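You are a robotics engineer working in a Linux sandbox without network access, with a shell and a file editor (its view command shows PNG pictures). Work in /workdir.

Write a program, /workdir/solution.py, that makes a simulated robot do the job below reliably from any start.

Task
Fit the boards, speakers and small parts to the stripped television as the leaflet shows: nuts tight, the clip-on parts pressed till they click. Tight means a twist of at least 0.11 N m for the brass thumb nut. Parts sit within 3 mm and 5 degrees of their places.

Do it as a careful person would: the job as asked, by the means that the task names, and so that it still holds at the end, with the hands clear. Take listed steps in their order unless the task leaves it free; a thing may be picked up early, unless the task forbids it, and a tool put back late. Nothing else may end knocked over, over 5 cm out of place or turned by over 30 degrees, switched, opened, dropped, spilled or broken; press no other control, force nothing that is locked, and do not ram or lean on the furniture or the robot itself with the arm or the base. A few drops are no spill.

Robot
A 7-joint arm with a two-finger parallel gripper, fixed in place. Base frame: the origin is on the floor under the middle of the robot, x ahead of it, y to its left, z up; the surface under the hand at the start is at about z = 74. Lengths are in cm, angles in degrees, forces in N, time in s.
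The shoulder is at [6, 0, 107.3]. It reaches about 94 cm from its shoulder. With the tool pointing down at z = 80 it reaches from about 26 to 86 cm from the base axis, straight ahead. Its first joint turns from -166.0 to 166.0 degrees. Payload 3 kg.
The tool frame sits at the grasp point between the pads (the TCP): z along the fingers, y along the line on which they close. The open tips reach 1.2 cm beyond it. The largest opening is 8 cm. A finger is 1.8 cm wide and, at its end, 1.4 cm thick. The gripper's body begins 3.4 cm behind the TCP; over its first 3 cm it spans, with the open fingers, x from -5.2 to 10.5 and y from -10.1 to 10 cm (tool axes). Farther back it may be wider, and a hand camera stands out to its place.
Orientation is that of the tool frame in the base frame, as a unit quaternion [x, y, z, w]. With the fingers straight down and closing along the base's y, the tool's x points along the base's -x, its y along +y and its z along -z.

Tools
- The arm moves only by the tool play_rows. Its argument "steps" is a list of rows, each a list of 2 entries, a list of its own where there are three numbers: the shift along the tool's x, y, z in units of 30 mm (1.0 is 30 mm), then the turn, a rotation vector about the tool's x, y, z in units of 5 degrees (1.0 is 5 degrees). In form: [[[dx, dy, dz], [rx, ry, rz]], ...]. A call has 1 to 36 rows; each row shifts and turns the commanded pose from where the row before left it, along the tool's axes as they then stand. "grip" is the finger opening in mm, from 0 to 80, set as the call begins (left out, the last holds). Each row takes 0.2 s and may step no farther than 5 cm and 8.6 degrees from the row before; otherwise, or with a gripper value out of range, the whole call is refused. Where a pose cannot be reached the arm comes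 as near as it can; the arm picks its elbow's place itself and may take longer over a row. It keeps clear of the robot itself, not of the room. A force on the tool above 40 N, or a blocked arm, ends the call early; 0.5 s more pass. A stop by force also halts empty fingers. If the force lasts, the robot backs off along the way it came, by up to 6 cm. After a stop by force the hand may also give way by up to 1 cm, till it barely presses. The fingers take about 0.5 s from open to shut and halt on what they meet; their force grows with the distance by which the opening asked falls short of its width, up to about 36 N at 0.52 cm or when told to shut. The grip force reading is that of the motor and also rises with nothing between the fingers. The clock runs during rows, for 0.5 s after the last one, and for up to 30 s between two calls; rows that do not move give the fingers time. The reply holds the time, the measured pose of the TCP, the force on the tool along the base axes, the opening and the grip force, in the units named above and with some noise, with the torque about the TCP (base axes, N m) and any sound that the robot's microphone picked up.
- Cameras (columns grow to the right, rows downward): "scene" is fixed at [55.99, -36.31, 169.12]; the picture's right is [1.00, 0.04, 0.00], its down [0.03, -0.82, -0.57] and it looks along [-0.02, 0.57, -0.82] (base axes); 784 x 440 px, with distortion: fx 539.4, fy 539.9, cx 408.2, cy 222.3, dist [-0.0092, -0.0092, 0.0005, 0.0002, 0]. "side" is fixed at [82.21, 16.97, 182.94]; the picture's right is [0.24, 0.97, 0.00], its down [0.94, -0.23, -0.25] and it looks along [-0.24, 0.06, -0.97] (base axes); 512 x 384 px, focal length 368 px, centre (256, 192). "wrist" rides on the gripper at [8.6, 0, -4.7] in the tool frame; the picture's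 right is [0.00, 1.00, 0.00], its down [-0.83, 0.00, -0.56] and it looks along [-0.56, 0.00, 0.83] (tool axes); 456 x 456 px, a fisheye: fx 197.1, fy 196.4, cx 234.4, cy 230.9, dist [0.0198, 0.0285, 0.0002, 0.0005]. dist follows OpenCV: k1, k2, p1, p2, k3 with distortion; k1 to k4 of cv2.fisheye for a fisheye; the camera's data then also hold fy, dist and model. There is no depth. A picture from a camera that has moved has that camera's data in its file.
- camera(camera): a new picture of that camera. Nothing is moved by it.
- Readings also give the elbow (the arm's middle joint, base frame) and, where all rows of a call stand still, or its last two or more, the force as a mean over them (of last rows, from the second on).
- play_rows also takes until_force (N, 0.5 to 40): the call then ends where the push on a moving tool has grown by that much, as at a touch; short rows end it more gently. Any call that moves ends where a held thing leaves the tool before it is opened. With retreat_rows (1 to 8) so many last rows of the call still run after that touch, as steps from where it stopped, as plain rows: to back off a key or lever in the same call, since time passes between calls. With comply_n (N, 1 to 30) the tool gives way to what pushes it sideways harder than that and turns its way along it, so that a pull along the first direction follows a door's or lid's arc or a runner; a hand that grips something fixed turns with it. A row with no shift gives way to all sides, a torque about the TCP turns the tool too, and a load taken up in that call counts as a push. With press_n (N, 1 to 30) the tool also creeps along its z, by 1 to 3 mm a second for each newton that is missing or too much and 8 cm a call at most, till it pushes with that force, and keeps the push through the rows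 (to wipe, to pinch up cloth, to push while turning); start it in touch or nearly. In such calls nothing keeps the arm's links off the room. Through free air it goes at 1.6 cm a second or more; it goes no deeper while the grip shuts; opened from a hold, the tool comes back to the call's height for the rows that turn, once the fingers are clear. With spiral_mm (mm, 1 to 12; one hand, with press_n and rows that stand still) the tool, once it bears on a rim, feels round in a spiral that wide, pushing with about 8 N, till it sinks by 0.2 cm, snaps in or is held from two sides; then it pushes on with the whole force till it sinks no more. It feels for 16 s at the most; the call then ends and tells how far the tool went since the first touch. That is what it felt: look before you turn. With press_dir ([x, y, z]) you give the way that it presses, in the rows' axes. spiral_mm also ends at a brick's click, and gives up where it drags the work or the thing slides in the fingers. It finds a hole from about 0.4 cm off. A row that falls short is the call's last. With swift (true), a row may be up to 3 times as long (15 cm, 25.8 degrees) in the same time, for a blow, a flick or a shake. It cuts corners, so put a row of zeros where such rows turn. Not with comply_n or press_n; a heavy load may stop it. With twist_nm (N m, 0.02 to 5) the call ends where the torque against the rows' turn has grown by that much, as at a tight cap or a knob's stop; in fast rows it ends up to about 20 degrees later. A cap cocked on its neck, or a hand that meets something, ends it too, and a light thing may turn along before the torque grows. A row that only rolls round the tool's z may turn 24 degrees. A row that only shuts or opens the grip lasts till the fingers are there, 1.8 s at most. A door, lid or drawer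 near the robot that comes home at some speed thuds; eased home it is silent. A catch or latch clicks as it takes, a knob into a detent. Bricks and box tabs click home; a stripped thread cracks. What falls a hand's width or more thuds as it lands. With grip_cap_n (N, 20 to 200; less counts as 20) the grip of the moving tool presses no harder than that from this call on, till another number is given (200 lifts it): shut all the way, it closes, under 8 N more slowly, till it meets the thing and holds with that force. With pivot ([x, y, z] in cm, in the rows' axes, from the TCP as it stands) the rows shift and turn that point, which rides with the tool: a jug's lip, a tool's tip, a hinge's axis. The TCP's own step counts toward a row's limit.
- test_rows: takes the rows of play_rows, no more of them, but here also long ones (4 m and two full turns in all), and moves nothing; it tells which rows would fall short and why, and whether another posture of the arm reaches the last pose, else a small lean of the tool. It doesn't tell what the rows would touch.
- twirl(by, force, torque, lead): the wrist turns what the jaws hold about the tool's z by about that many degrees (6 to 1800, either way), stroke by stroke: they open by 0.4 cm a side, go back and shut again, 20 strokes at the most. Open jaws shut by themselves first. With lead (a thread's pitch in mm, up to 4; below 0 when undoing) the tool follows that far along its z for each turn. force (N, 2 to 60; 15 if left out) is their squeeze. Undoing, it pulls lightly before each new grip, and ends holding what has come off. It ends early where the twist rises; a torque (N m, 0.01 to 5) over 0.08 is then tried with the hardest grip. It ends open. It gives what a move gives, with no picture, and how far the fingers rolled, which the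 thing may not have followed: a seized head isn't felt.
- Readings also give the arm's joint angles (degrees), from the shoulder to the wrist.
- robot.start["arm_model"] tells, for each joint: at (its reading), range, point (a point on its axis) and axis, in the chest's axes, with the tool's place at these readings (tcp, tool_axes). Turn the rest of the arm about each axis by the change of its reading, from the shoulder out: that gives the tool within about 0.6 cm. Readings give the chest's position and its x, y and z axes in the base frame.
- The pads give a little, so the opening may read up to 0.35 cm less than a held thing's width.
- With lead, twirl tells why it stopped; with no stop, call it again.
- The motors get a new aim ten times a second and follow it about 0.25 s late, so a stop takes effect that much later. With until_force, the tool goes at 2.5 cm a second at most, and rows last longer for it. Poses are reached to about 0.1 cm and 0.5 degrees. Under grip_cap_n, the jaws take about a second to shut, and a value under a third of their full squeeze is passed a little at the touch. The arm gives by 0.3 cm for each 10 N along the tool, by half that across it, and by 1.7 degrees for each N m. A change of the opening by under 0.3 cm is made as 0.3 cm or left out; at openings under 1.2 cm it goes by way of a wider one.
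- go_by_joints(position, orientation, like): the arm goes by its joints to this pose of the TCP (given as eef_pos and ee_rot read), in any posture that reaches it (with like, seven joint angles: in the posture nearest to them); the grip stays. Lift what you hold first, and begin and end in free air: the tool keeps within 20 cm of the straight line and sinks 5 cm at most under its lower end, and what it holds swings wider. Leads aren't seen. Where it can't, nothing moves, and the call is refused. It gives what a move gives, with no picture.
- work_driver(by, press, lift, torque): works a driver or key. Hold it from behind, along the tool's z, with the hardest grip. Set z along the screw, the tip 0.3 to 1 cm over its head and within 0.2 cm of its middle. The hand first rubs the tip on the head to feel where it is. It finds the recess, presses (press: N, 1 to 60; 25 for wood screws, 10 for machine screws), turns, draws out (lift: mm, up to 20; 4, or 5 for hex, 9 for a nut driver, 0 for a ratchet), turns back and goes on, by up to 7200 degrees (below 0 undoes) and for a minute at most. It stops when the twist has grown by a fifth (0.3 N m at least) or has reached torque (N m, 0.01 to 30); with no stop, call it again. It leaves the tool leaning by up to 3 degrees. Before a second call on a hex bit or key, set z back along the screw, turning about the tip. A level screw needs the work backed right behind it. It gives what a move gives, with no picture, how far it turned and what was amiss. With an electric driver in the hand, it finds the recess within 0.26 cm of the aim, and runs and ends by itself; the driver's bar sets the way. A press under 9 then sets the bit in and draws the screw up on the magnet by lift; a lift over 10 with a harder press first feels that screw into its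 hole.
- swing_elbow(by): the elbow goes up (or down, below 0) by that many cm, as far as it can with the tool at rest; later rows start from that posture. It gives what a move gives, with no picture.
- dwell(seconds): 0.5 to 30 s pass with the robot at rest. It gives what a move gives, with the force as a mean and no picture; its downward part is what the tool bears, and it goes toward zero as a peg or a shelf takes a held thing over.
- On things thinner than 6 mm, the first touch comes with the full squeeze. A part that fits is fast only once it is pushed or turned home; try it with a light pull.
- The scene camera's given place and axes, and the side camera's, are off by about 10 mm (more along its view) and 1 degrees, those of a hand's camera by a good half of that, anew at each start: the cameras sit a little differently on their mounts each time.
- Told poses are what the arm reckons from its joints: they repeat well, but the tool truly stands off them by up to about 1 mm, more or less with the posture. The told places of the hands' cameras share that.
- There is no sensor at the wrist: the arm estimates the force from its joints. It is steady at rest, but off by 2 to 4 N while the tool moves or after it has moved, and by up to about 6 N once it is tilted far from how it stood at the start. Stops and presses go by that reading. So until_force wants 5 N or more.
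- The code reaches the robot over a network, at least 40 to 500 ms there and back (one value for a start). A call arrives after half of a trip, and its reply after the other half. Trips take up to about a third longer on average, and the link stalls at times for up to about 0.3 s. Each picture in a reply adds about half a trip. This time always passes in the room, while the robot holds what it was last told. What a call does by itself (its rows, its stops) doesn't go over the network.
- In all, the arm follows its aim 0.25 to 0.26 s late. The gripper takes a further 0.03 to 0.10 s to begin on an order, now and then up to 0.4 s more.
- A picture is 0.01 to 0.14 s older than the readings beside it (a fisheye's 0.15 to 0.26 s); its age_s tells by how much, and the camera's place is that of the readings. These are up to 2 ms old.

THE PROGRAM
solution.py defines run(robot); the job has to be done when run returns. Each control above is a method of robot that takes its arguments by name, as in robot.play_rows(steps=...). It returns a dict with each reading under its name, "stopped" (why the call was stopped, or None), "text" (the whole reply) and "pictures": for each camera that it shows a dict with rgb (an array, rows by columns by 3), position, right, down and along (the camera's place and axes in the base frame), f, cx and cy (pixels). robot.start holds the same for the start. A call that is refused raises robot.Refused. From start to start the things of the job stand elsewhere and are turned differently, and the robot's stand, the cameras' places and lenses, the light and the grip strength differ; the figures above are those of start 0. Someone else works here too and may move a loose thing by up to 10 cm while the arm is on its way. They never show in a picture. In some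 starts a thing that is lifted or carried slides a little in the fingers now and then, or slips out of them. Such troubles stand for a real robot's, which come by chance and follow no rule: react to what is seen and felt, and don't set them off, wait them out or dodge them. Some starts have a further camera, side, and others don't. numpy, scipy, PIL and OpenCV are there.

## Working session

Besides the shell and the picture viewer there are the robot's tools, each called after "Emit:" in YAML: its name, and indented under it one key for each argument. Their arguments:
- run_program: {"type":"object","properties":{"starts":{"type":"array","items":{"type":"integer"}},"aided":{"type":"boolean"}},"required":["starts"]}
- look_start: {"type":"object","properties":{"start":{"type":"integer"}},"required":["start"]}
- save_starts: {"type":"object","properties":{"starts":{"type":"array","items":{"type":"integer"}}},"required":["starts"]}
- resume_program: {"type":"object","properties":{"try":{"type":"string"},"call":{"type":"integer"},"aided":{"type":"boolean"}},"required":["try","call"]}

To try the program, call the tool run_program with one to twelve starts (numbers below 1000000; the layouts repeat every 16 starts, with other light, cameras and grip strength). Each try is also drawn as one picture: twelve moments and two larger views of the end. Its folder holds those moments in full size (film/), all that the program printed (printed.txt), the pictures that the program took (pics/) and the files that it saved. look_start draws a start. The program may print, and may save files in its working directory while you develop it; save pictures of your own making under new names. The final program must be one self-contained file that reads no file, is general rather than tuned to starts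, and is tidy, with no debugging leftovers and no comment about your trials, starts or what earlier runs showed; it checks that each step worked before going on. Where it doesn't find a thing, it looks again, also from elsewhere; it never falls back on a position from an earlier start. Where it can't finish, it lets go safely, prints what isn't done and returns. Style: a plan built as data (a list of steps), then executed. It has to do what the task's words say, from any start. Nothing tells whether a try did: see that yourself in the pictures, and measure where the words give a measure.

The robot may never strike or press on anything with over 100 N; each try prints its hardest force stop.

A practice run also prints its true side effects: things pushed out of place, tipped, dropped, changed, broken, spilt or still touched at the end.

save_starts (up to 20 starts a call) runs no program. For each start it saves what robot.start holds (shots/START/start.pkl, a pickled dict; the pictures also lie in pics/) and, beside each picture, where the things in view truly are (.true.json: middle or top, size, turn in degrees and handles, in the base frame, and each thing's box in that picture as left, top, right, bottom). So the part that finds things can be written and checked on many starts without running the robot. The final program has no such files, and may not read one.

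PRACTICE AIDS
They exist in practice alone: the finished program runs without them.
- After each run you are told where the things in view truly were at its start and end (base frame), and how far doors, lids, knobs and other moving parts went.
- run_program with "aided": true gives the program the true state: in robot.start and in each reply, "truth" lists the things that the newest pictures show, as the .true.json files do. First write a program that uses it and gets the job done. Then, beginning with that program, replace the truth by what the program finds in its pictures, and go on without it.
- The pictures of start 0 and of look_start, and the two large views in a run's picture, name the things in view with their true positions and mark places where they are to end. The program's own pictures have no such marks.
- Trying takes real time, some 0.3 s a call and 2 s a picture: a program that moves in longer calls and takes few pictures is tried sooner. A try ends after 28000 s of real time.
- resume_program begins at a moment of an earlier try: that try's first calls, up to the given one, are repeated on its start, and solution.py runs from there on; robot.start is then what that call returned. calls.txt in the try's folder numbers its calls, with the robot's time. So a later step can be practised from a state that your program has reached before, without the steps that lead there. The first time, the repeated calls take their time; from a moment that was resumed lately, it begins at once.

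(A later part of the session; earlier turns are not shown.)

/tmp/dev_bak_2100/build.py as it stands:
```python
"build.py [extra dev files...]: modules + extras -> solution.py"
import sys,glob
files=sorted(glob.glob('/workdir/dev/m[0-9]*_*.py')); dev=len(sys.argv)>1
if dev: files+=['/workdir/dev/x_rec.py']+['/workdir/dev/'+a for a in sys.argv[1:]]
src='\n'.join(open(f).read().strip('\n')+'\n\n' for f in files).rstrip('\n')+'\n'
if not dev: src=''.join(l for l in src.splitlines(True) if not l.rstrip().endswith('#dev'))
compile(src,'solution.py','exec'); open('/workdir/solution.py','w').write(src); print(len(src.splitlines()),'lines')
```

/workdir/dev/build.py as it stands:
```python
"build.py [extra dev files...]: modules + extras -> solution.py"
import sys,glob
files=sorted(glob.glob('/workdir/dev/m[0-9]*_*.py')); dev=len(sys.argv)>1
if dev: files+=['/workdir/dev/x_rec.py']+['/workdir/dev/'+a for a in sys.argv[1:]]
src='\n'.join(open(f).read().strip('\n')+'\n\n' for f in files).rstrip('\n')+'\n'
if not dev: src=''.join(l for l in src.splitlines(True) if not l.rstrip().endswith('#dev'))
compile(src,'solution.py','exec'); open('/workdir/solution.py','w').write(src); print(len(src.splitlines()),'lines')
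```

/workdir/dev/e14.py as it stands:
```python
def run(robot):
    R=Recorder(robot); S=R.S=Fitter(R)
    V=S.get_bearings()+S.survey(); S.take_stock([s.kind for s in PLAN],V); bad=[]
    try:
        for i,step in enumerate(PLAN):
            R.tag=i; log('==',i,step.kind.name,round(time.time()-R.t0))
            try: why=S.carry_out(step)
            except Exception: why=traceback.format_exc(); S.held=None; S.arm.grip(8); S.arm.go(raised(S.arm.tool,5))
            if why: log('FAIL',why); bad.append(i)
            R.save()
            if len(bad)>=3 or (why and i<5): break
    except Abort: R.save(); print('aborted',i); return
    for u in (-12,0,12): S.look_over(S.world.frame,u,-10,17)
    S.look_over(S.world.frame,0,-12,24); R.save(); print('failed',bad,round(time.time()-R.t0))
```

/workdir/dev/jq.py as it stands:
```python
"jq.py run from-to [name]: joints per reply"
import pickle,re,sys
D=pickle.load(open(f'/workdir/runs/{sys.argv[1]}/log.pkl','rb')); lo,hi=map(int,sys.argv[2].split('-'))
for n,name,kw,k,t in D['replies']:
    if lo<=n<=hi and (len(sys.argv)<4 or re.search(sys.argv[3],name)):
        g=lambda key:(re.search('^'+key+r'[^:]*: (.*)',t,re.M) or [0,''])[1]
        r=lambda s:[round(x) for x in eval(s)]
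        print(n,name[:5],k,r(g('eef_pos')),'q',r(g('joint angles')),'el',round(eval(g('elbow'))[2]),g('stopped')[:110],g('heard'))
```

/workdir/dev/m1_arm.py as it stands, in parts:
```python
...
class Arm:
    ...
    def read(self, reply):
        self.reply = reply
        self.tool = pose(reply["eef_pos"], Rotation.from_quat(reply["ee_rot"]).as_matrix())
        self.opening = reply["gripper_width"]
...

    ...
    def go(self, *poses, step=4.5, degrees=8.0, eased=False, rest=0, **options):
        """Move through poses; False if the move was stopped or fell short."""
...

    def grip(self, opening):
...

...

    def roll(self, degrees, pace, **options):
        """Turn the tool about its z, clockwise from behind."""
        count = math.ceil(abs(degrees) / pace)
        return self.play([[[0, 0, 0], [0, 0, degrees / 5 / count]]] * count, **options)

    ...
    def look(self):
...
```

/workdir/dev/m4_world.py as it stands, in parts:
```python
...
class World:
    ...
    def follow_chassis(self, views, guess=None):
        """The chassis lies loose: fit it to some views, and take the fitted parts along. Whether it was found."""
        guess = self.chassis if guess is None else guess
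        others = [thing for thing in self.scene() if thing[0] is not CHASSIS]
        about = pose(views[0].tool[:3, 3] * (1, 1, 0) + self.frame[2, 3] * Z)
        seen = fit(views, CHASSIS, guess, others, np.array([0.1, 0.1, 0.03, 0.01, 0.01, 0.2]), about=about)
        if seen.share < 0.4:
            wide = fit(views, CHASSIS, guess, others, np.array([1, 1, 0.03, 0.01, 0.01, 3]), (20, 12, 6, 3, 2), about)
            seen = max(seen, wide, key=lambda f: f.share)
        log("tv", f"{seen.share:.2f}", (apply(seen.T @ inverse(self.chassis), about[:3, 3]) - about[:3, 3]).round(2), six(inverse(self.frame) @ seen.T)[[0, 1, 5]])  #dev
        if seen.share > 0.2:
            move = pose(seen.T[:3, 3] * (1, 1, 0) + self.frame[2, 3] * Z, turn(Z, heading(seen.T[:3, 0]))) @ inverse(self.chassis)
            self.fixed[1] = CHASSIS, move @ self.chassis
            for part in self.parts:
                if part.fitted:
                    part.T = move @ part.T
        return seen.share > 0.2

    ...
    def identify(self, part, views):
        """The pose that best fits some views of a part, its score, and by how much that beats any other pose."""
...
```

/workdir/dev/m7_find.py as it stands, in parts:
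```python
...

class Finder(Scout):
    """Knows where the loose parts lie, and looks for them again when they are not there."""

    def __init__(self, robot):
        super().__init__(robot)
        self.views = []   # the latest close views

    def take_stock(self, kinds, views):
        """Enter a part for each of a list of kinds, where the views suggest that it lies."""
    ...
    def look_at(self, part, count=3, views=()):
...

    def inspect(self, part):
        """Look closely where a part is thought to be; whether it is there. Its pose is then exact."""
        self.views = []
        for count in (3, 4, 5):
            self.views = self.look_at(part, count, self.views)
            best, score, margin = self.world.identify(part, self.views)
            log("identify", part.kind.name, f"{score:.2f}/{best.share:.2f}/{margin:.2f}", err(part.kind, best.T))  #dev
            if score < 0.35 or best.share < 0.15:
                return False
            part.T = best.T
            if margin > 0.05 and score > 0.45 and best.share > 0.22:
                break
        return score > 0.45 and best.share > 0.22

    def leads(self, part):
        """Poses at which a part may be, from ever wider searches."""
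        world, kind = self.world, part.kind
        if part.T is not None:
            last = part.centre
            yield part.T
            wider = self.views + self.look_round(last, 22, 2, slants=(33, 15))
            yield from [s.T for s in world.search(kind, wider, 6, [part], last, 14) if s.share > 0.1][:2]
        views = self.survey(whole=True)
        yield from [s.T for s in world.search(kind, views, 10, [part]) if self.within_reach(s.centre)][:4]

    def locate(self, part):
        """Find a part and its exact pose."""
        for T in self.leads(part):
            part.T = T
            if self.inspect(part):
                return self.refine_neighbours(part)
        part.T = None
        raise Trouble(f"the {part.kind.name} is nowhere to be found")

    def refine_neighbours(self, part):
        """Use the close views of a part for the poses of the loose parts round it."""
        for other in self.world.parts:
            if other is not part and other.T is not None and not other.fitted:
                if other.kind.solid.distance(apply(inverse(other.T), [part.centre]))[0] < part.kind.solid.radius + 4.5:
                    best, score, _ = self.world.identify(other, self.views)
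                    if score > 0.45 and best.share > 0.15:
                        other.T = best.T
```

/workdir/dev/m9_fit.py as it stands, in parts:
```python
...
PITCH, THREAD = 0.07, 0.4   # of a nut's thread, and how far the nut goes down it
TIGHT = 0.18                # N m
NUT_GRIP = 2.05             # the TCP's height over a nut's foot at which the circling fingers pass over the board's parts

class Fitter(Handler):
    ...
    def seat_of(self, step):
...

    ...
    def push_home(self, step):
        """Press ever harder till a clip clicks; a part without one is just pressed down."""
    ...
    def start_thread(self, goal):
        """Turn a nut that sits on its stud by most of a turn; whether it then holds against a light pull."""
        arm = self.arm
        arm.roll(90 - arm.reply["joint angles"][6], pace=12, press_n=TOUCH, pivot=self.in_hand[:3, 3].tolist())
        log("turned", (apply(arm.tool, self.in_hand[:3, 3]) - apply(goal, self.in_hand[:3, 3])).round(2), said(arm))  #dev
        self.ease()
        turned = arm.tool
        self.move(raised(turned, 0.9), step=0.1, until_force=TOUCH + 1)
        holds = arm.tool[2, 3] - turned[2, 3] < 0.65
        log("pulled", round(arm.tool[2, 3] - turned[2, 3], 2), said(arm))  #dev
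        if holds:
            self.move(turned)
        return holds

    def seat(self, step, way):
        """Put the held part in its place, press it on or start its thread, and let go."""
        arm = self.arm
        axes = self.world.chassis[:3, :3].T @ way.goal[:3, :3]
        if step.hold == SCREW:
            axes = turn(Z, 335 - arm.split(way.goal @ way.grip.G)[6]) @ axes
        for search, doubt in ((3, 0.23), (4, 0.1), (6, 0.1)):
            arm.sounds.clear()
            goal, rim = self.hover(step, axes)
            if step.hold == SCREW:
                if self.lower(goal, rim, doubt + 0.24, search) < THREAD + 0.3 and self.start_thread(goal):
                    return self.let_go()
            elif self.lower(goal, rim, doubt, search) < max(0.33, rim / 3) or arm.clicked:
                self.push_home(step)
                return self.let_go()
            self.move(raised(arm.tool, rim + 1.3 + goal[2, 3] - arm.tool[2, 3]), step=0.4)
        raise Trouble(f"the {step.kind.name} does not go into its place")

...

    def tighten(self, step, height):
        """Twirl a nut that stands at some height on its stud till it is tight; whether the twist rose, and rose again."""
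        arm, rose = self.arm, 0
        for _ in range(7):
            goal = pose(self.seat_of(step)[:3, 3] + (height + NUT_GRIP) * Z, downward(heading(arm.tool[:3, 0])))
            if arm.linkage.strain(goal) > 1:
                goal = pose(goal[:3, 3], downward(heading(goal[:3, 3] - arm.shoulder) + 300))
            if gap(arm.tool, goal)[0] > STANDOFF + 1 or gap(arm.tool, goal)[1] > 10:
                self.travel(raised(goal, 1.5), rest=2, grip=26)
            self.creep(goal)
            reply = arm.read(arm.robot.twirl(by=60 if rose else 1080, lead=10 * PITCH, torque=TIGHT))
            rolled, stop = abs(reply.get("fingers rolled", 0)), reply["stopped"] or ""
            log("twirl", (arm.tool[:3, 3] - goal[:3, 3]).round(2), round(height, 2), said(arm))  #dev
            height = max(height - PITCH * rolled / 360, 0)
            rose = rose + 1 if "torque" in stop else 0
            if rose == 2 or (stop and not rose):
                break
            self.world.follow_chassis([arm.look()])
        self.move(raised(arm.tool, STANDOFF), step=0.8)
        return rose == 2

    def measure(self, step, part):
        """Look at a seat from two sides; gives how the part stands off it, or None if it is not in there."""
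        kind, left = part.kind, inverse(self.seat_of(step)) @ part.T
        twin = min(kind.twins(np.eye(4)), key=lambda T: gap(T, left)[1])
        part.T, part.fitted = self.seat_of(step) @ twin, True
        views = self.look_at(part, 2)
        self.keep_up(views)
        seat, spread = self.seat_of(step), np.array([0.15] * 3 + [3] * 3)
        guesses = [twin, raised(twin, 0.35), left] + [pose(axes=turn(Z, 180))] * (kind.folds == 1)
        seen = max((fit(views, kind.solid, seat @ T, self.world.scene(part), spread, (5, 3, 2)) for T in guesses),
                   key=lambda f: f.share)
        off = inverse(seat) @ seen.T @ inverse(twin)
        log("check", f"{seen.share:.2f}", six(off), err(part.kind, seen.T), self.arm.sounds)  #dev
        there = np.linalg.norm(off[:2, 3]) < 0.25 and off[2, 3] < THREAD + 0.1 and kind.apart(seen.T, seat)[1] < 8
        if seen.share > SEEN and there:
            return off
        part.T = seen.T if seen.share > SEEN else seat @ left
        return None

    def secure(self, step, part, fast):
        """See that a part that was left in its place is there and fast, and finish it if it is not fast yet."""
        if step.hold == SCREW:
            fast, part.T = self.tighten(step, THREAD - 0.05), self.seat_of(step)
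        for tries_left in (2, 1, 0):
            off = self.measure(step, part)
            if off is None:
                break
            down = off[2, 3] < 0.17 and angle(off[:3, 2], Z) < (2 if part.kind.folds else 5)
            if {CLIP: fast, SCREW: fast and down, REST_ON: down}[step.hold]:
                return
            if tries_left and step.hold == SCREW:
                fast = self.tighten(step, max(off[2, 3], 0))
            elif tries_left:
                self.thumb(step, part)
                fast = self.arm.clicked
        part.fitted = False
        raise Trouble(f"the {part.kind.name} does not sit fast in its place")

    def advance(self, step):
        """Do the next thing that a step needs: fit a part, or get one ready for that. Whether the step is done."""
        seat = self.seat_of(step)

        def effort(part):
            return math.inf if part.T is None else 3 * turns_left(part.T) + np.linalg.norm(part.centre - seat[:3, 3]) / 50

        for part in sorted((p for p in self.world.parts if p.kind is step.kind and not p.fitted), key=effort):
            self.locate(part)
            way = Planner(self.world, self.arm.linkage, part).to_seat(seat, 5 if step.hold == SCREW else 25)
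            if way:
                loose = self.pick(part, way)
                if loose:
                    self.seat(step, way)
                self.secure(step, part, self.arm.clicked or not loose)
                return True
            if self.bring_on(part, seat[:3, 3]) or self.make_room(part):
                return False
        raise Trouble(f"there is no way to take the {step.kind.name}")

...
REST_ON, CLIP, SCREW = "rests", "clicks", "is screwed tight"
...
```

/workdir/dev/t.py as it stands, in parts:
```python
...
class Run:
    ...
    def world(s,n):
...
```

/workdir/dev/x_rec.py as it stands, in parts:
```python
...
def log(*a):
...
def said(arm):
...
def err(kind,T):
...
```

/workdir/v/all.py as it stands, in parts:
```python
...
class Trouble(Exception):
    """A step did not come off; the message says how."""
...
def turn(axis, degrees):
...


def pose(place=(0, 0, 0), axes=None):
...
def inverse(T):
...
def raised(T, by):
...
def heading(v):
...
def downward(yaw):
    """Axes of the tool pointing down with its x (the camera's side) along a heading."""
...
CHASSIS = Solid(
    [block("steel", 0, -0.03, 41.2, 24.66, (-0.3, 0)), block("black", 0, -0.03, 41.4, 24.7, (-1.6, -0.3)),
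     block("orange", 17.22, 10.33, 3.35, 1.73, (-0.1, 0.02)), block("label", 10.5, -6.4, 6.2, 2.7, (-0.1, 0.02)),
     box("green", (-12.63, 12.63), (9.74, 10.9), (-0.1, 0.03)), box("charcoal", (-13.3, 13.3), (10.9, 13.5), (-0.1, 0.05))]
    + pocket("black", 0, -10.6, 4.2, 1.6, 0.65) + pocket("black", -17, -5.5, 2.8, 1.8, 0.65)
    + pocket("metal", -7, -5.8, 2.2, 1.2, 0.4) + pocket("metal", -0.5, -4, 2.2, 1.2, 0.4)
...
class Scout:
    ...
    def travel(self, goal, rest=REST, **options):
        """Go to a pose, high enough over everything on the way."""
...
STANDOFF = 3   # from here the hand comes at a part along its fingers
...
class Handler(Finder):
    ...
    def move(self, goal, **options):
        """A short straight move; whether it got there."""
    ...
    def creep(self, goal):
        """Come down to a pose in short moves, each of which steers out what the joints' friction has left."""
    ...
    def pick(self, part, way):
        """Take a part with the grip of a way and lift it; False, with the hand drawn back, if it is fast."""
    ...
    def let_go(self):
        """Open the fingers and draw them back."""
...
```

```bash
cd /workdir/dev; python - <<'E'
p='m4_world.py'; s=open(p).read()
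old=s[s.index("            move = pose(seen.T[:3, 3] * (1, 1, 0)"):s.index("        return seen.share > 0.2")]
new='''            level = pose(seen.T[:3, 3] * (1, 1, 0) + self.frame[2, 3] * Z, turn(Z, heading(seen.T[:3, 0])))
            for part in self.parts:
                if part.fitted:
                    part.T = level @ inverse(self.chassis) @ part.T
            self.fixed[1] = CHASSIS, level
'''
s=s.replace(old,new); open(p,'w').write(s)

p='m1_arm.py'; s=open(p).read()
s=s.replace("count = math.ceil(abs(degrees) / pace)\n","count = max(math.ceil(abs(degrees) / pace), 1)\n")
s=s.replace('''    def roll(self, degrees, pace, **options):
        """Turn the tool about its z, clockwise from behind."""
''','''    def roll(self, to, pace, **options):
        """Turn the tool about its z till joint 7 reads some angle; a greater one is clockwise from behind."""
        degrees = to - self.reply["joint angles"][6]
''')
open(p,'w').write(s)

p='m7_find.py'; s=open(p).read()
old=s[s.index("    def inspect(self, part):"):s.index("    def leads(self, part):")]
new='''    def inspect(self, part):
        """Look closely where a part is thought to be; gives the score of the pose found, 0 if there is none."""
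        self.views = []
        for count in (3, 4, 5):
            self.views = self.look_at(part, count, self.views)
            best, score, margin = self.world.identify(part, self.views)
            log("identify", part.kind.name, f"{score:.2f}/{best.share:.2f}/{margin:.2f}", err(part.kind, best.T))  #dev
            if score < 0.35 or best.share < 0.15:
                return 0
            part.T = best.T
            if margin > 0.05 and score > LIKELY and best.share > 0.22:
                break
        return score * (best.share > 0.22)

'''
s=s.replace(old,new)
old=s[s.index("        for T in self.leads(part):"):s.index("    def refine_neighbours")]
new='''        highest, likeliest = LIKELY, None
        for T in self.leads(part):
            part.T = T
            score = self.inspect(part)
            if score > SURE:
                return self.refine_neighbours(part)
            if score > highest:
                highest, likeliest = score, part.T
        part.T = likeliest
        if likeliest is None:
            raise Trouble(f"the {part.kind.name} is nowhere to be found")

'''
s=s.replace(old,new)
s=s.replace("if score > 0.45 and best.share > 0.15:","if score > LIKELY and best.share > 0.15:")
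s=s.replace("class Finder(Scout):","SURE, LIKELY = 0.6, 0.45   # scores of a part's pose: one that ends the search, and one that does if no better turns up\n\n\nclass Finder(Scout):")
open(p,'w').write(s)

p='m9_fit.py'; s=open(p).read()
s=s.replace('''arm.roll(90 - arm.reply["joint angles"][6], pace=12,''','''arm.roll(90, pace=12,''')
s=s.replace('''TIGHT = 0.18                # N m
''','''TWISTS = (0.18, 0.18, 0.18, 0.18, 0.16, 0.14)   # N m, asked for in turn; the last ones are for a weak grip
''')
old=s[s.index("    def tighten(self, step, height):"):s.index("    def measure(self, step, part):")]
new='''    def tighten(self, step, height):
        """Twirl a nut that stands at some height on its stud till it is tight, then try it with the hardest grip.

        Gives whether the twist rose to that of a tight nut.
        """
        arm, tight = self.arm, False
        for twist_asked in TWISTS:
            place = self.seat_of(step)[:3, 3] + (height + NUT_GRIP) * Z
            goal = pose(place, downward(heading(place - arm.shoulder) + 280))
            self.travel(raised(goal, 1.5), rest=2, grip=26)
            self.creep(goal)
            stroke = dict(by=180, force=60) if tight else dict(by=1080, force=15 if height else 60)
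            reply = arm.read(arm.robot.twirl(lead=10 * PITCH, torque=twist_asked, **stroke))
            log("twirl", (arm.tool[:3, 3] - goal[:3, 3]).round(2), round(height, 2), reply["joint angles"][6], said(arm))  #dev
            height = max(height - PITCH * abs(reply.get("fingers rolled", 0)) / 360, 0)
            self.world.follow_chassis([arm.look()])
            self.move(raised(arm.tool, STANDOFF), step=0.8)
            arm.roll(-100, pace=20)
            rose = "torque" in (reply["stopped"] or "")
            if reply["stopped"] and (tight or not rose):
                break
            tight = tight or rose
        return tight

'''
s=s.replace(old,new)
s=s.replace('''        """Put the held part in its place, press it on or start its thread, and let go."""
        arm = self.arm
''','''        """Put the held part in its place, and press or screw it on; whether it clicked or came tight."""
        arm = self.arm
''')
s=s.replace('''self.start_thread(goal):
                    return self.let_go()
''','''self.start_thread(goal):
                    self.let_go()
                    return self.tighten(step, THREAD - 0.05)
''')
s=s.replace('''                self.push_home(step)
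                return self.let_go()
''','''                self.push_home(step)
                self.let_go()
                return arm.clicked
''')
s=s.replace('''        if step.hold == SCREW:
            fast, part.T = self.tighten(step, THREAD - 0.05), self.seat_of(step)
        for tries_left''','''        for tries_left''')
s=s.replace('''                loose = self.pick(part, way)
                if loose:
                    self.seat(step, way)
                self.secure(step, part, self.arm.clicked or not loose)
''','''                fast = self.seat(step, way) if self.pick(part, way) else step.hold == CLIP
                self.secure(step, part, fast)
''')
open(p,'w').write(s)
E
grep -n "\.roll(\|TIGHT" m*.py; grep -n "def calibrate" -A32 m3_find.py | head -60
```

```text
m9_fit.py:64:        arm.roll(90, pace=12, press_n=TOUCH, pivot=self.in_hand[:3, 3].tolist())
m9_fit.py:123:            arm.roll(-100, pace=20)
27:def calibrate(views, frame):
28-    """The camera's true mount and the chassis's pose, from views of the bare chassis; its height is known."""
29-    spread = np.array([0.6] * 3 + [0.012] * 3 + [0.004, 1.5, 1.5] + [2, 2, 1e-3, 1e-5, 1e-5, 0.05])
30-    x = np.zeros(len(spread))
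31-
32-    def errors(x):
33-        for view in views:
34-            view.correct(x[:9])
35-        return np.concatenate([m.errors(frame @ twist(x[9:])) for m in marks])
36-
37-    for reach in (20, 12, 8, 4, 2, 2):
38-        marks = [Marks(view, CHASSIS, frame @ twist(x[9:]), [], reach, spacing=3) for view in views]
39-        weights = np.concatenate([m.weight for m in marks])
40-        x = adjust(errors, weights, x, spread, reach / 3.3)[0]
41-        misfit = np.median(abs(errors(x))[weights > 0.5])
42-    return x[:9], frame @ twist(x[9:]), misfit
```

```bash
cd /workdir/dev; sed -i 's/if len(bad)>=3 or (why and i<5): break/if len(bad)>=2 or (why and i<5): break/' e14.py; python build.py e14.py
```

```text
1993 lines
```

Emit:
run_program:
  starts: [0,2,3,4,5,6,8,9,10,14]
  aided: true

```text
start 0: the program ran to its end; ended at 2111 s after 792 calls; force stops 0; side effects: none; picture: runs/020_start0/film.png
truly, at the start (base frame, cm): nylon spacer middle [36.7, 24.8, 74.6], turned 81.0 degrees; nylon spacer middle [33.1, 31.8, 75.4], turned -127.0 degrees; nylon spacer middle [41.6, 22.8, 75.4], turned -68.0 degrees; nylon spacer middle [32.1, 34.9, 75.4], turned 172.0 degrees; green main board middle [85.7, 17.1, 76.8], turned -87.0 degrees; blue timing board middle [27.7, 60.2, 76.3], turned -45.0 degrees; brass thumb nut middle [37.1, 33.1, 75.5], turned -71.0 degrees; brass thumb nut middle [46.8, 22.2, 75.5], turned 22.0 degrees; brass thumb nut middle [51.2, 10.2, 74.7], turned 68.0 degrees; brass thumb nut middle [51.6, 18.5, 75.5], turned 4.0 degrees; black heat sink middle [84.3, -5.6, 75.3], turned 11.0 degrees; brown supply board middle [37.5, 67.2, 77.1], turned -32.0 degrees; tin shield middle [37.5, 51.0, 75.8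], turned 32.0 degrees; small speaker middle [29.1, 48.1, 76.0], turned -45.0 degrees; small speaker middle [59.5, -0.8, 75.3], turned 144.0 degrees; white mains inlet middle [23.3, 57.8, 75.7], turned 179.0 degrees
truly, at the end (base frame, cm): green main board middle [66.2, 27.9, 78.6], turned -45.0 degrees; blue timing board middle [60.3, 39.1, 77.3], turned -45.0 degrees; brass thumb nut middle [59.1, 29.4, 78.4], turned 84.0 degrees; brass thumb nut middle [64.7, 35.0, 78.4], turned -137.0 degrees; brass thumb nut middle [67.6, 20.9, 78.4], turned -105.0 degrees; brass thumb nut middle [73.2, 26.6, 78.4], turned 139.0 degrees; black heat sink middle [66.2, 29.0, 78.7], turned 135.0 degrees; brown supply board middle [50.6, 44.6, 78.7], turned -45.0 degrees; tin shield middle [60.3, 39.1, 77.4], turned -45.0 degrees; small speaker middle [42.3, 35.2, 77.6], turned -45.0 degrees; small speaker middle [59.3, 18.3, 77.6], turned -45.0 degrees; white mains inlet middle [42.2, 42.1, 77.5], turned -45.0 degrees; red key block middle [50.6, 26.5, 77.4], turned 135.0 degrees; yellow cable saddle middle [49.0, 34.8, 77.4], turned -45.0 degrees; yellow cable saddle middle [92.3, 2.5, 74.6], turned -63.0 degrees; black socket plate middle [72.3, 21.9, 78.1], turned -45.0 degrees
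failed [18] 3949

start 2: the program ran to its end; ended at 2255 s after 812 calls; force stops 0; side effects: none; picture: runs/020_start2/film.png
truly, at the start (base frame, cm): nylon spacer middle [29.2, 35.6, 75.4], turned 41.0 degrees; nylon spacer middle [22.8, 37.9, 74.6], turned -48.0 degrees; nylon spacer middle [36.1, 25.7, 74.6], turned 28.0 degrees; nylon spacer middle [32.5, 27.7, 74.6], turned 9.0 degrees; green main board middle [85.5, 16.3, 76.2], turned -129.0 degrees; blue timing board middle [20.6, 67.3, 76.3], turned -45.0 degrees; brass thumb nut middle [39.8, 30.3, 75.5], turned 71.0 degrees; brass thumb nut middle [47.9, 22.7, 75.5], turned 122.0 degrees; brass thumb nut middle [34.6, 30.5, 75.5], turned 180.0 degrees; brass thumb nut middle [38.2, 23.2, 74.7], turned 73.0 degrees; black heat sink middle [75.2, 28.1, 75.6], turned -35.0 degrees; brown supply board middle [33.3, 72.9, 77.1], turned -138.0 degrees; tin shield middle [27.7, 59.5, 75.8], turned -45.0 degrees; small speaker middle [22.0, 55.2, 76.0], turned -45.0 degrees; small speaker middle [55.3, 4.4, 75.3], turned 148.0 degrees; white mains inlet middle [18.5, 61.5, 75.7], turned 47.0 degrees
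truly, at the end (base frame, cm): green main board middle [59.3, 35.0, 78.6], turned -45.0 degrees; blue timing board middle [53.4, 46.2, 77.3], turned -45.0 degrees; brass thumb nut middle [57.8, 42.1, 78.4], turned 55.0 degrees; brass thumb nut middle [60.7, 27.9, 78.4], turned 86.0 degrees; brass thumb nut middle [52.2, 36.4, 78.4], turned 154.0 degrees; brass thumb nut middle [66.3, 33.6, 78.4], turned 178.0 degrees; black heat sink middle [59.3, 36.1, 78.7], turned -45.0 degrees; brown supply board middle [43.7, 51.7, 78.7], turned -45.0 degrees; tin shield middle [53.4, 46.2, 77.4], turned -45.0 degrees; small speaker middle [35.4, 42.3, 77.6], turned -45.0 degrees; small speaker middle [52.4, 25.3, 77.6], turned -45.0 degrees; white mains inlet middle [35.3, 49.2, 77.5], turned -45.0 degrees; red key block middle [43.7, 33.6, 77.4], turned 135.0 degrees; yellow cable saddle middle [48.0, 38.6, 77.4], turned 135.0 degrees; yellow cable saddle middle [42.1, 41.9, 77.4], turned 136.0 degrees; black socket plate middle [65.3, 28.9, 78.1], turned -45.0 degrees
failed [] 4124

start 3: the program ran to its end; ended at 2059 s after 812 calls; force stops 0; side effects: none; picture: runs/020_start3/film.png
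truly, at the start (base frame, cm): nylon spacer middle [38.1, 31.3, 75.4], turned -107.0 degrees; nylon spacer middle [38.5, 22.6, 74.6], turned 29.0 degrees; nylon spacer middle [34.9, 34.6, 75.4], turned 76.0 degrees; nylon spacer middle [29.9, 32.2, 74.6], turned -143.0 degrees; green main board middle [87.8, 17.6, 76.4], turned 161.0 degrees; blue timing board middle [20.6, 67.3, 76.3], turned -45.0 degrees; brass thumb nut middle [24.9, 42.1, 75.5], turned -151.0 degrees; brass thumb nut middle [41.2, 19.4, 74.7], turned -126.0 degrees; brass thumb nut middle [46.1, 19.0, 75.5], turned -27.0 degrees; brass thumb nut middle [53.8, 16.3, 75.5], turned 0.0 degrees; black heat sink middle [57.0, 8.1, 75.6], turned -122.0 degrees; brown supply board middle [37.2, 68.7, 76.8], turned -62.0 degrees; tin shield middle [28.6, 60.5, 75.8], turned -81.0 degrees; small speaker middle [22.0, 55.2, 76.0], turned -45.0 degrees; small speaker middle [65.4, 12.4, 76.0], turned -45.0 degrees; white mains inlet middle [16.0, 61.4, 75.7], turned -45.0 degrees
truly, at the end (base frame, cm): nylon spacer middle [52.3, 36.7, 77.0], turned -145.0 degrees; green main board middle [59.4, 35.3, 78.6], turned -45.0 degrees; blue timing board middle [53.5, 46.4, 77.3], turned -45.0 degrees; brass thumb nut middle [60.8, 28.2, 78.4], turned -60.0 degrees; brass thumb nut middle [57.9, 42.3, 78.4], turned -12.0 degrees; brass thumb nut middle [66.4, 33.8, 78.4], turned 39.0 degrees; brass thumb nut middle [52.3, 36.6, 78.4], turned 109.0 degrees; black heat sink middle [59.4, 36.4, 78.7], turned -45.0 degrees; brown supply board middle [43.8, 51.9, 78.7], turned -45.0 degrees; tin shield middle [53.5, 46.4, 77.4], turned -45.0 degrees; small speaker middle [35.5, 42.5, 77.6], turned -45.0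 degrees; small speaker middle [52.5, 25.5, 77.6], turned -45.0 degrees; white mains inlet middle [35.3, 49.4, 77.5], turned 135.0 degrees; red key block middle [43.8, 33.8, 77.4], turned -45.0 degrees; yellow cable saddle middle [42.2, 42.1, 77.4], turned -45.0 degrees; yellow cable saddle middle [48.1, 38.8, 77.4], turned -45.0 degrees
failed [] 3973

start 4: the program ran to its end; ended at 2382 s after 959 calls; force stops 0; side effects: none; picture: runs/020_start4/film.png
truly, at the start (base frame, cm): nylon spacer middle [27.9, 45.0, 75.4], turned 20.0 degrees; nylon spacer middle [34.4, 33.6, 74.6], turned -39.0 degrees; nylon spacer middle [28.7, 40.5, 74.6], turned -46.0 degrees; nylon spacer middle [40.2, 36.2, 75.4], turned 92.0 degrees; green main board middle [88.4, 28.8, 76.3], turned 36.0 degrees; blue timing board middle [20.6, 74.4, 76.3], turned -45.0 degrees; brass thumb nut middle [41.8, 30.1, 75.5], turned -148.0 degrees; brass thumb nut middle [52.6, 23.2, 75.5], turned -43.0 degrees; brass thumb nut middle [46.9, 22.0, 74.7], turned -98.0 degrees; brass thumb nut middle [42.7, 24.9, 74.7], turned -61.0 degrees; black heat sink middle [68.2, 22.1, 75.6], turned 43.0 degrees; brown supply board middle [32.2, 77.4, 77.1], turned 56.0 degrees; tin shield middle [27.7, 66.6, 75.8], turned -45.0 degrees; small speaker middle [11.6, 69.7, 76.0], turned 127.0 degrees; small speaker middle [54.6, 13.8, 75.5], turned 133.0 degrees; white mains inlet middle [17.9, 69.6, 75.7], turned 134.0 degrees
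truly, at the end (base frame, cm): green main board middle [59.3, 42.4, 78.6], turned -45.0 degrees; blue timing board middle [53.6, 53.6, 77.3], turned -45.0 degrees; brass thumb nut middle [57.9, 49.4, 78.4], turned 19.0 degrees; brass thumb nut middle [66.3, 40.9, 78.4], turned 110.0 degrees; brass thumb nut middle [64.6, 12.9, 75.5], turned -1.0 degrees; brass thumb nut middle [52.2, 43.8, 78.4], turned 54.0 degrees; black heat sink middle [59.3, 43.6, 78.7], turned -45.0 degrees; brown supply board middle [43.8, 59.2, 78.7], turned -46.0 degrees; tin shield middle [53.6, 53.6, 77.4], turned -45.0 degrees; small speaker middle [35.5, 49.8, 77.6], turned -45.0 degrees; small speaker middle [52.3, 32.7, 77.6], turned -45.0 degrees; white mains inlet middle [35.4, 56.7, 77.5], turned 135.0 degrees; red key block middle [43.7, 41.1, 77.4], turned -46.0 degrees; yellow cable saddle middle [42.2, 49.4, 77.4], turned -45.0 degrees; yellow cable saddle middle [48.1, 46.0, 77.4], turned 135.0 degrees; black socket plate middle [65.3, 36.2, 78.1], turned -45.0 degrees
failed [8] 4150

start 5: the program ran to its end; ended at 2133 s after 806 calls; force stops 0; side effects: none; picture: runs/020_start5/film.png
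truly, at the start (base frame, cm): nylon spacer middle [26.9, 35.0, 74.6], turned -123.0 degrees; nylon spacer middle [23.2, 37.2, 74.6], turned 134.0 degrees; nylon spacer middle [40.0, 23.9, 75.4], turned -113.0 degrees; nylon spacer middle [25.7, 43.3, 75.4], turned 75.0 degrees; green main board middle [85.6, 14.1, 76.4], turned -67.0 degrees; blue timing board middle [20.6, 67.3, 76.3], turned -45.0 degrees; brass thumb nut middle [39.2, 30.2, 75.5], turned -177.0 degrees; brass thumb nut middle [31.7, 30.2, 74.7], turned -112.0 degrees; brass thumb nut middle [52.0, 14.4, 75.5], turned -2.0 degrees; brass thumb nut middle [36.7, 27.5, 75.5], turned -159.0 degrees; black heat sink middle [69.4, 22.8, 75.6], turned 50.0 degrees; brown supply board middle [27.2, 77.5, 76.4], turned -3.0 degrees; tin shield middle [32.7, 62.3, 75.8], turned -170.0 degrees; small speaker middle [22.0, 55.2, 76.0], turned -45.0 degrees; small speaker middle [60.5, 4.3, 76.0], turned -120.0 degrees; white mains inlet middle [19.2, 63.3, 75.7], turned 133.0 degrees
truly, at the end (base frame, cm): green main board middle [59.2, 35.3, 78.6], turned -45.0 degrees; blue timing board middle [53.5, 46.4, 77.3], turned -45.0 degrees; brass thumb nut middle [57.8, 42.3, 78.4], turned 155.0 degrees; brass thumb nut middle [60.6, 28.2, 78.4], turned -104.0 degrees; brass thumb nut middle [66.3, 33.8, 78.4], turned -37.0 degrees; brass thumb nut middle [52.2, 36.7, 78.4], turned -173.0 degrees; black heat sink middle [59.2, 36.4, 78.7], turned 135.0 degrees; brown supply board middle [27.2, 77.5, 76.4], turned -3.0 degrees; tin shield middle [53.5, 46.4, 77.4], turned 135.0 degrees; small speaker middle [35.4, 42.6, 77.6], turned -45.0 degrees; small speaker middle [52.3, 25.6, 77.6], turned -45.0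 degrees; white mains inlet middle [35.3, 49.5, 77.5], turned 135.0 degrees; red key block middle [14.8, 53.3, 75.7], turned 150.0 degrees; yellow cable saddle middle [42.1, 42.2, 77.4], turned -45.0 degrees; yellow cable saddle middle [75.1, 31.5, 75.4], turned -175.0 degrees; black socket plate middle [65.3, 29.1, 78.1], turned -45.0 degrees
failed [12, 18] 3908

start 6: the program ran to its end; ended at 2300 s after 832 calls; force stops 0; side effects: none; picture: runs/020_start6/film.png
truly, at the start (base frame, cm): nylon spacer middle [45.6, 30.2, 75.4], turned 137.0 degrees; nylon spacer middle [31.3, 46.5, 75.4], turned 160.0 degrees; nylon spacer middle [42.2, 26.1, 74.6], turned -17.0 degrees; nylon spacer middle [32.9, 42.9, 75.4], turned -148.0 degrees; green main board middle [85.1, 34.9, 76.2], turned 19.0 degrees; blue timing board middle [20.6, 74.4, 76.3], turned -45.0 degrees; brass thumb nut middle [47.7, 26.1, 75.5], turned 126.0 degrees; brass thumb nut middle [37.1, 31.6, 74.7], turned 130.0 degrees; brass thumb nut middle [33.4, 35.6, 74.7], turned 15.0 degrees; brass thumb nut middle [51.0, 20.4, 75.5], turned 91.0 degrees; black heat sink middle [73.6, 18.2, 75.6], turned 1.0 degrees; brown supply board middle [31.3, 77.9, 77.1], turned -45.0 degrees; tin shield middle [27.0, 69.3, 75.8], turned 141.0 degrees; small speaker middle [22.0, 62.3, 76.0], turned -45.0 degrees; small speaker middle [63.2, 10.6, 76.0], turned -33.0 degrees; white mains inlet middle [15.7, 72.1, 75.7], turned -49.0 degrees
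truly, at the end (base frame, cm): nylon spacer middle [52.4, 43.9, 77.0], turned 137.0 degrees; green main board middle [59.4, 42.4, 78.6], turned -45.0 degrees; blue timing board middle [53.6, 53.6, 77.3], turned -46.0 degrees; brass thumb nut middle [58.0, 49.4, 78.4], turned 108.0 degrees; brass thumb nut middle [52.3, 43.8, 78.4], turned -111.0 degrees; brass thumb nut middle [60.8, 35.3, 78.4], turned 141.0 degrees; brass thumb nut middle [66.5, 40.9, 78.4], turned 109.0 degrees; black heat sink middle [59.4, 43.5, 78.7], turned -45.0 degrees; brown supply board middle [43.9, 59.1, 78.7], turned -45.0 degrees; tin shield middle [53.6, 53.6, 77.4], turned 135.0 degrees; small speaker middle [35.6, 49.7, 77.6], turned -45.0 degrees; small speaker middle [52.5, 32.7, 77.6], turned -45.0 degrees; white mains inlet middle [35.5, 56.6, 77.5], turned -45.0 degrees; red key block middle [43.9, 41.0, 77.4], turned -45.0 degrees; yellow cable saddle middle [48.2, 46.0, 77.4], turned 135.0 degrees; yellow cable saddle middle [42.3, 49.3, 77.4], turned -46.0 degrees
failed [] 4283

start 8: the program ran to its end; ended at 650 s after 298 calls; force stops 0; side effects: none; picture: runs/020_start8/film.png
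truly, at the start (base frame, cm): nylon spacer middle [17.7, 30.3, 74.6], turned 44.0 degrees; nylon spacer middle [26.7, 25.4, 75.4], turned -12.0 degrees; nylon spacer middle [34.4, 13.6, 74.6], turned -43.0 degrees; nylon spacer middle [45.3, 1.4, 74.6], turned -83.0 degrees; green main board middle [78.8, 8.2, 76.7], turned -7.0 degrees; blue timing board middle [17.1, 56.7, 76.3], turned -45.0 degrees; brass thumb nut middle [26.7, 19.4, 74.7], turned -18.0 degrees; brass thumb nut middle [30.2, 14.9, 74.7], turned -2.0 degrees; brass thumb nut middle [38.7, 9.1, 74.7], turned 139.0 degrees; brass thumb nut middle [39.7, 14.9, 75.5], turned 103.0 degrees; black heat sink middle [62.7, -4.2, 75.6], turned 159.0 degrees; brown supply board middle [23.8, 67.7, 76.4], turned 68.0 degrees; tin shield middle [27.2, 50.6, 75.8], turned -29.0 degrees; small speaker middle [18.4, 44.6, 76.0], turned -45.0 degrees; small speaker middle [55.2, -10.0, 75.3], turned 148.0 degrees; white mains inlet middle [12.7, 54.1, 75.7], turned 73.0 degrees
truly, at the end (base frame, cm): nylon spacer middle [17.7, 30.3, 74.6], turned 44.0 degrees; nylon spacer middle [26.7, 25.4, 75.4], turned -12.0 degrees; nylon spacer middle [54.1, 30.8, 77.0], turned 123.0 degrees; nylon spacer middle [45.2, 1.5, 74.6], turned -68.0 degrees; green main board middle [78.8, 8.2, 76.7], turned -7.0 degrees; blue timing board middle [17.1, 56.7, 76.3], turned -45.0 degrees; brass thumb nut middle [26.7, 19.4, 74.7], turned -18.0 degrees; brass thumb nut middle [30.2, 14.9, 74.7], turned -2.0 degrees; brass thumb nut middle [38.7, 9.1, 74.7], turned 139.0 degrees; brass thumb nut middle [39.7, 14.9, 75.5], turned 103.0 degrees; black heat sink middle [62.7, -4.2, 75.6], turned 159.0 degrees; brown supply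 board middle [23.8, 67.7, 76.4], turned 68.0 degrees; tin shield middle [27.2, 50.6, 75.8], turned -29.0 degrees; small speaker middle [18.4, 44.6, 76.0], turned -45.0 degrees; small speaker middle [55.2, -10.0, 75.3], turned 148.0 degrees; white mains inlet middle [12.7, 54.1, 75.7], turned 73.0 degrees
failed [0] 1298

start 9: the program crashed; ended at 690 s after 330 calls; force stops 0; side effects: none; picture: runs/020_start9/film.png
truly, at the start (base frame, cm): nylon spacer middle [29.5, 32.2, 75.4], turned 21.0 degrees; nylon spacer middle [39.0, 18.1, 75.4], turned 128.0 degrees; nylon spacer middle [40.7, 21.0, 75.4], turned 111.0 degrees; nylon spacer middle [31.4, 25.5, 75.4], turned -117.0 degrees; green main board middle [82.2, 21.4, 76.4], turned -1.0 degrees; blue timing board middle [17.1, 63.8, 76.3], turned -45.0 degrees; brass thumb nut middle [36.7, 26.1, 75.5], turned 30.0 degrees; brass thumb nut middle [41.4, 15.2, 75.5], turned 68.0 degrees; brass thumb nut middle [25.5, 31.0, 75.5], turned 110.0 degrees; brass thumb nut middle [51.3, 12.0, 75.5], turned -73.0 degrees; black heat sink middle [69.9, 11.9, 75.6], turned -82.0 degrees; brown supply board middle [24.0, 71.2, 76.8], turned 136.0 degrees; tin shield middle [24.2, 56.0, 75.8], turned -45.0 degrees; small speaker middle [18.4, 51.7, 76.0], turned -45.0 degrees; small speaker middle [81.1, 5.9, 76.0], turned 133.0 degrees; white mains inlet middle [28.8, 60.3, 75.7], turned 142.0 degrees
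truly, at the end (base frame, cm): nylon spacer middle [29.5, 32.2, 75.4], turned 21.0 degrees; nylon spacer middle [39.0, 18.1, 75.4], turned 128.0 degrees; nylon spacer middle [40.7, 21.0, 75.4], turned 111.0 degrees; nylon spacer middle [31.4, 25.5, 75.4], turned -117.0 degrees; green main board middle [82.2, 21.4, 76.4], turned -1.0 degrees; blue timing board middle [17.1, 63.8, 76.3], turned -45.0 degrees; brass thumb nut middle [36.7, 26.1, 75.5], turned 30.0 degrees; brass thumb nut middle [41.4, 15.2, 75.5], turned 68.0 degrees; brass thumb nut middle [25.5, 31.0, 75.5], turned 110.0 degrees; brass thumb nut middle [51.3, 12.0, 75.5], turned -73.0 degrees; black heat sink middle [69.9, 11.9, 75.6], turned -82.0 degrees; brown supply board middle [24.0, 71.2, 76.8], turned 136.0 degrees; tin shield middle [24.2, 56.0, 75.8], turned -45.0 degrees; small speaker middle [18.4, 51.7, 76.0], turned -45.0 degrees; small speaker middle [81.1, 5.9, 76.0], turned 133.0 degrees; white mains inlet middle [28.8, 60.3, 75.7], turned 142.0 degrees
Traceback (most recent call last):
  File "solution.py", line 1992, in run
    for u in (-12,0,12): S.look_over(S.world.frame,u,-10,17)
                         ~~~~~~~~~~~^^^^^^^^^^^^^^^^^^^^^^^^
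  File "solution.py", line 1443, in look_over
    return [self.look_from(T)]
            ~~~~~~~~~~~~~~^^^
  File "solution.py", line 1412, in look_from
    self.travel(T, **({} if self.held else dict(grip=80)))
    ~~~~~~~~~~~^^^^^^^^^^^^^^^^^^^^^^^^^^^^^^^^^^^^^^^^^^^
  File "solution.py", line 1390, in travel
    raise Trouble(f"the arm did not get where it was sent ({arm.reply['stopped'] or 'out of reach'})")
<run_path>.Trouble: the arm did not get where it was sent (out of reach)

start 10: the program ran to its end; ended at 2649 s after 984 calls; force stops 0; side effects: none; picture: runs/020_start10/film.png
truly, at the start (base frame, cm): nylon spacer middle [44.6, 12.8, 75.4], turned 39.0 degrees; nylon spacer middle [31.0, 23.1, 75.4], turned 147.0 degrees; nylon spacer middle [32.3, 17.2, 75.4], turned -62.0 degrees; nylon spacer middle [13.4, 32.7, 74.6], turned 36.0 degrees; green main board middle [76.0, 7.8, 76.3], turned -40.0 degrees; blue timing board middle [13.6, 60.2, 76.3], turned -45.0 degrees; brass thumb nut middle [24.8, 19.5, 74.7], turned -119.0 degrees; brass thumb nut middle [18.4, 27.8, 74.7], turned -154.0 degrees; brass thumb nut middle [39.0, 8.5, 74.7], turned -69.0 degrees; brass thumb nut middle [43.1, 7.2, 75.5], turned 99.0 degrees; black heat sink middle [47.7, 0.8, 75.5], turned 41.0 degrees; brown supply board middle [25.2, 66.4, 77.1], turned -112.0 degrees; tin shield middle [19.6, 53.0, 75.8], turned -126.0 degrees; small speaker middle [14.9, 48.1, 76.0], turned -45.0 degrees; small speaker middle [60.0, -1.4, 76.0], turned 75.0 degrees; white mains inlet middle [4.7, 56.3, 75.7], turned 44.0 degrees
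truly, at the end (base frame, cm): green main board middle [52.3, 28.1, 78.6], turned -45.0 degrees; blue timing board middle [46.5, 39.2, 77.3], turned -45.0 degrees; brass thumb nut middle [53.7, 21.0, 78.4], turned 169.0 degrees; brass thumb nut middle [45.3, 29.5, 78.4], turned -45.0 degrees; brass thumb nut middle [59.4, 26.6, 78.4], turned 36.0 degrees; brass thumb nut middle [50.9, 35.1, 78.4], turned 176.0 degrees; black heat sink middle [52.3, 29.3, 78.7], turned 135.0 degrees; brown supply board middle [36.8, 44.8, 78.7], turned -45.0 degrees; tin shield middle [46.6, 39.2, 77.4], turned -45.0 degrees; small speaker middle [28.5, 35.4, 77.6], turned -45.0 degrees; small speaker middle [45.4, 18.4, 77.6], turned -45.0 degrees; white mains inlet middle [28.4, 42.3, 77.5], turned -45.0 degrees; red key block middle [36.8, 26.7, 77.4], turned 135.0 degrees; yellow cable saddle middle [35.2, 35.0, 77.4], turned 134.0 degrees; yellow cable saddle middle [41.1, 31.7, 77.4], turned -46.0 degrees; black socket plate middle [58.4, 22.0, 78.1], turned -45.0 degrees
failed [] 4431

start 14: the program ran to its end; ended at 816 s after 397 calls; force stops 0; side effects: none; picture: runs/020_start14/film.png
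truly, at the start (base frame, cm): nylon spacer middle [26.4, 41.9, 74.6], turned 50.0 degrees; nylon spacer middle [31.0, 44.1, 75.4], turned 0.0 degrees; nylon spacer middle [41.6, 28.9, 75.4], turned -99.0 degrees; nylon spacer middle [34.5, 33.6, 74.6], turned 129.0 degrees; green main board middle [88.2, 16.7, 76.0], turned -125.0 degrees; blue timing board middle [24.2, 70.9, 76.3], turned -45.0 degrees; brass thumb nut middle [26.7, 39.4, 74.7], turned 22.0 degrees; brass thumb nut middle [48.4, 22.5, 75.5], turned 147.0 degrees; brass thumb nut middle [43.6, 25.5, 74.7], turned 149.0 degrees; brass thumb nut middle [51.4, 24.4, 75.5], turned 36.0 degrees; black heat sink middle [62.7, 17.9, 75.6], turned 114.0 degrees; brown supply board middle [34.8, 74.4, 77.1], turned -45.0 degrees; tin shield middle [31.3, 63.1, 75.8], turned -45.0 degrees; small speaker middle [25.5, 58.8, 76.0], turned -45.0 degrees; small speaker middle [69.6, 13.6, 76.0], turned 64.0 degrees; white mains inlet middle [28.6, 80.1, 75.7], turned 55.0 degrees
truly, at the end (base frame, cm): nylon spacer middle [26.5, 41.9, 74.6], turned 58.0 degrees; nylon spacer middle [30.8, 44.1, 75.4], turned 1.0 degrees; nylon spacer middle [60.6, 44.3, 77.0], turned -103.0 degrees; nylon spacer middle [68.7, 35.4, 77.0], turned 29.0 degrees; green main board middle [82.3, 23.6, 76.8], turned -80.0 degrees; blue timing board middle [24.2, 70.9, 76.3], turned -45.0 degrees; brass thumb nut middle [26.7, 39.4, 74.7], turned 22.0 degrees; brass thumb nut middle [48.4, 22.5, 75.5], turned 147.0 degrees; brass thumb nut middle [43.6, 25.5, 74.7], turned 149.0 degrees; brass thumb nut middle [51.4, 24.4, 75.5], turned 36.0 degrees; black heat sink middle [62.7, 17.9, 75.6], turned 114.0 degrees; brown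 supply board middle [34.8, 74.4, 77.1], turned -45.0 degrees; tin shield middle [31.3, 63.1, 75.8], turned -45.0 degrees; small speaker middle [25.5, 58.8, 76.0], turned -45.0 degrees; small speaker middle [69.6, 13.6, 76.0], turned 64.0 degrees; white mains inlet middle [28.6, 80.1, 75.7], turned 55.0 degrees
failed [1] 1550
```

```bash
cd /workdir/dev; python lg.py 020_start9 0 0 | cut -c1-160 | head -12; python jq.py 020_start9 1-60 'play|swing' | cut -c1-140 | tail -22
```

```text
# 020_start9
35 59 == 0 nylon spacer 205
41 102 identify nylon spacer .22/0.26/0.06 t0/0 e[-1.2 -.7 .1]
51 124 identify nylon spacer .95/0.33/0.32 t93/0 e[-4.4 11.5 -.7]
57 140 identify socket plate .17/0.18/0.17 t20
67 159 identify socket plate .20/0.10/0.20 t12
88 198 identify socket plate .99/0.44/0.99 t3
94 213 identify nylon spacer 1.77/0.25/1.40 t0/0 e[-1. -.8 .]
96 218 pick axY o2.0 G[.3 0 1.4] sl0 tilt0 c0.18 share .08 moved [.03 -.08 .01]
96 218 trouble the nylon spacer is no longer where it was 2.0
103 230 identify nylon spacer .39/0.28/0.21 t0/0 e[-1.3 -.2 .1]
105 236 identify nylon spacer .32/0.16/0.02 t97/0 e[-.3 0 -1.2]
22 play_ 10 [55, 29, 84] q [26, 24, 5, 124, -3, 32, -9] el 133  
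24 play_ 2 [49, 23, 83] q [24, 17, 4, 140, -3, 24, -11] el 135  
25 play_ 4 [49, 23, 79] q [26, 22, 2, 139, -2, 19, -12] el 134  
26 play_ 27 [49, 23, 78] q [26, 25, 2, 138, -3, 17, -12] el 133 the force on the tool changed by as much as was asked; the commanded pose no
27 play_ 2 [49, 23, 82] q [25, 17, 3, 140, -2, 23, -12] el 135  
28 play_ 11 [67, 3, 94] q [6, 20, -3, 113, 1, 47, -43] el 134  
30 play_ 11 [80, 24, 95] q [15, 52, 5, 58, -4, 71, -53] el 120  
32 play_ 19 [13, 57, 94] q [62, 15, 21, 121, -8, 45, 43] el 136  
34 play_ 10 [28, 69, 94] q [60, 40, 16, 81, -12, 61, 35] el 126  
36 play_ 13 [31, 32, 80] q [42, 14, 9, 153, -9, 13, 35] el 136  
38 play_ 24 [26, 30, 80] q [4, 14, 41, 159, -44, 14, -116] el 136  
40 play_ 13 [29, 30, 80] q [18, 11, 28, 158, -24, 13, -44] el 137  
42 play_ 8 [30, 28, 89] q [12, -13, 41, 161, 18, 30, -77] el 140  
44 play_ 18 [26, 33, 89] q [-9, -21, 74, 157, 36, 35, 69] el 138  
46 play_ 9 [27, 43, 80] q [-63, -32, 134, 137, 50, 29, 52] el 131  
48 play_ 24 [22, 45, 80] q [-70, -26, 147, 138, 36, 24, -112] el 133  
50 play_ 17 [23, 42, 81] q [-76, -26, 145, 130, 20, 51, -194] el 133  
52 play_ 8 [18, 53, 83] q [-71, -26, 150, 128, 25, 31, -197] el 132  
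54 play_ 15 [19, 49, 83] q [-50, -31, 129, 133, 44, 35, -94] el 132  
56 play_ 16 [15, 50, 83] q [-49, -28, 133, 134, 40, 32, 35] el 132  
58 play_ 8 [14, 49, 90] q [-36, -17, 118, 136, 25, 38, 46] el 136  
60 play_ 20 [21, 51, 90] q [-67, -16, 141, 130, 16, 39, -134] el 136  
```

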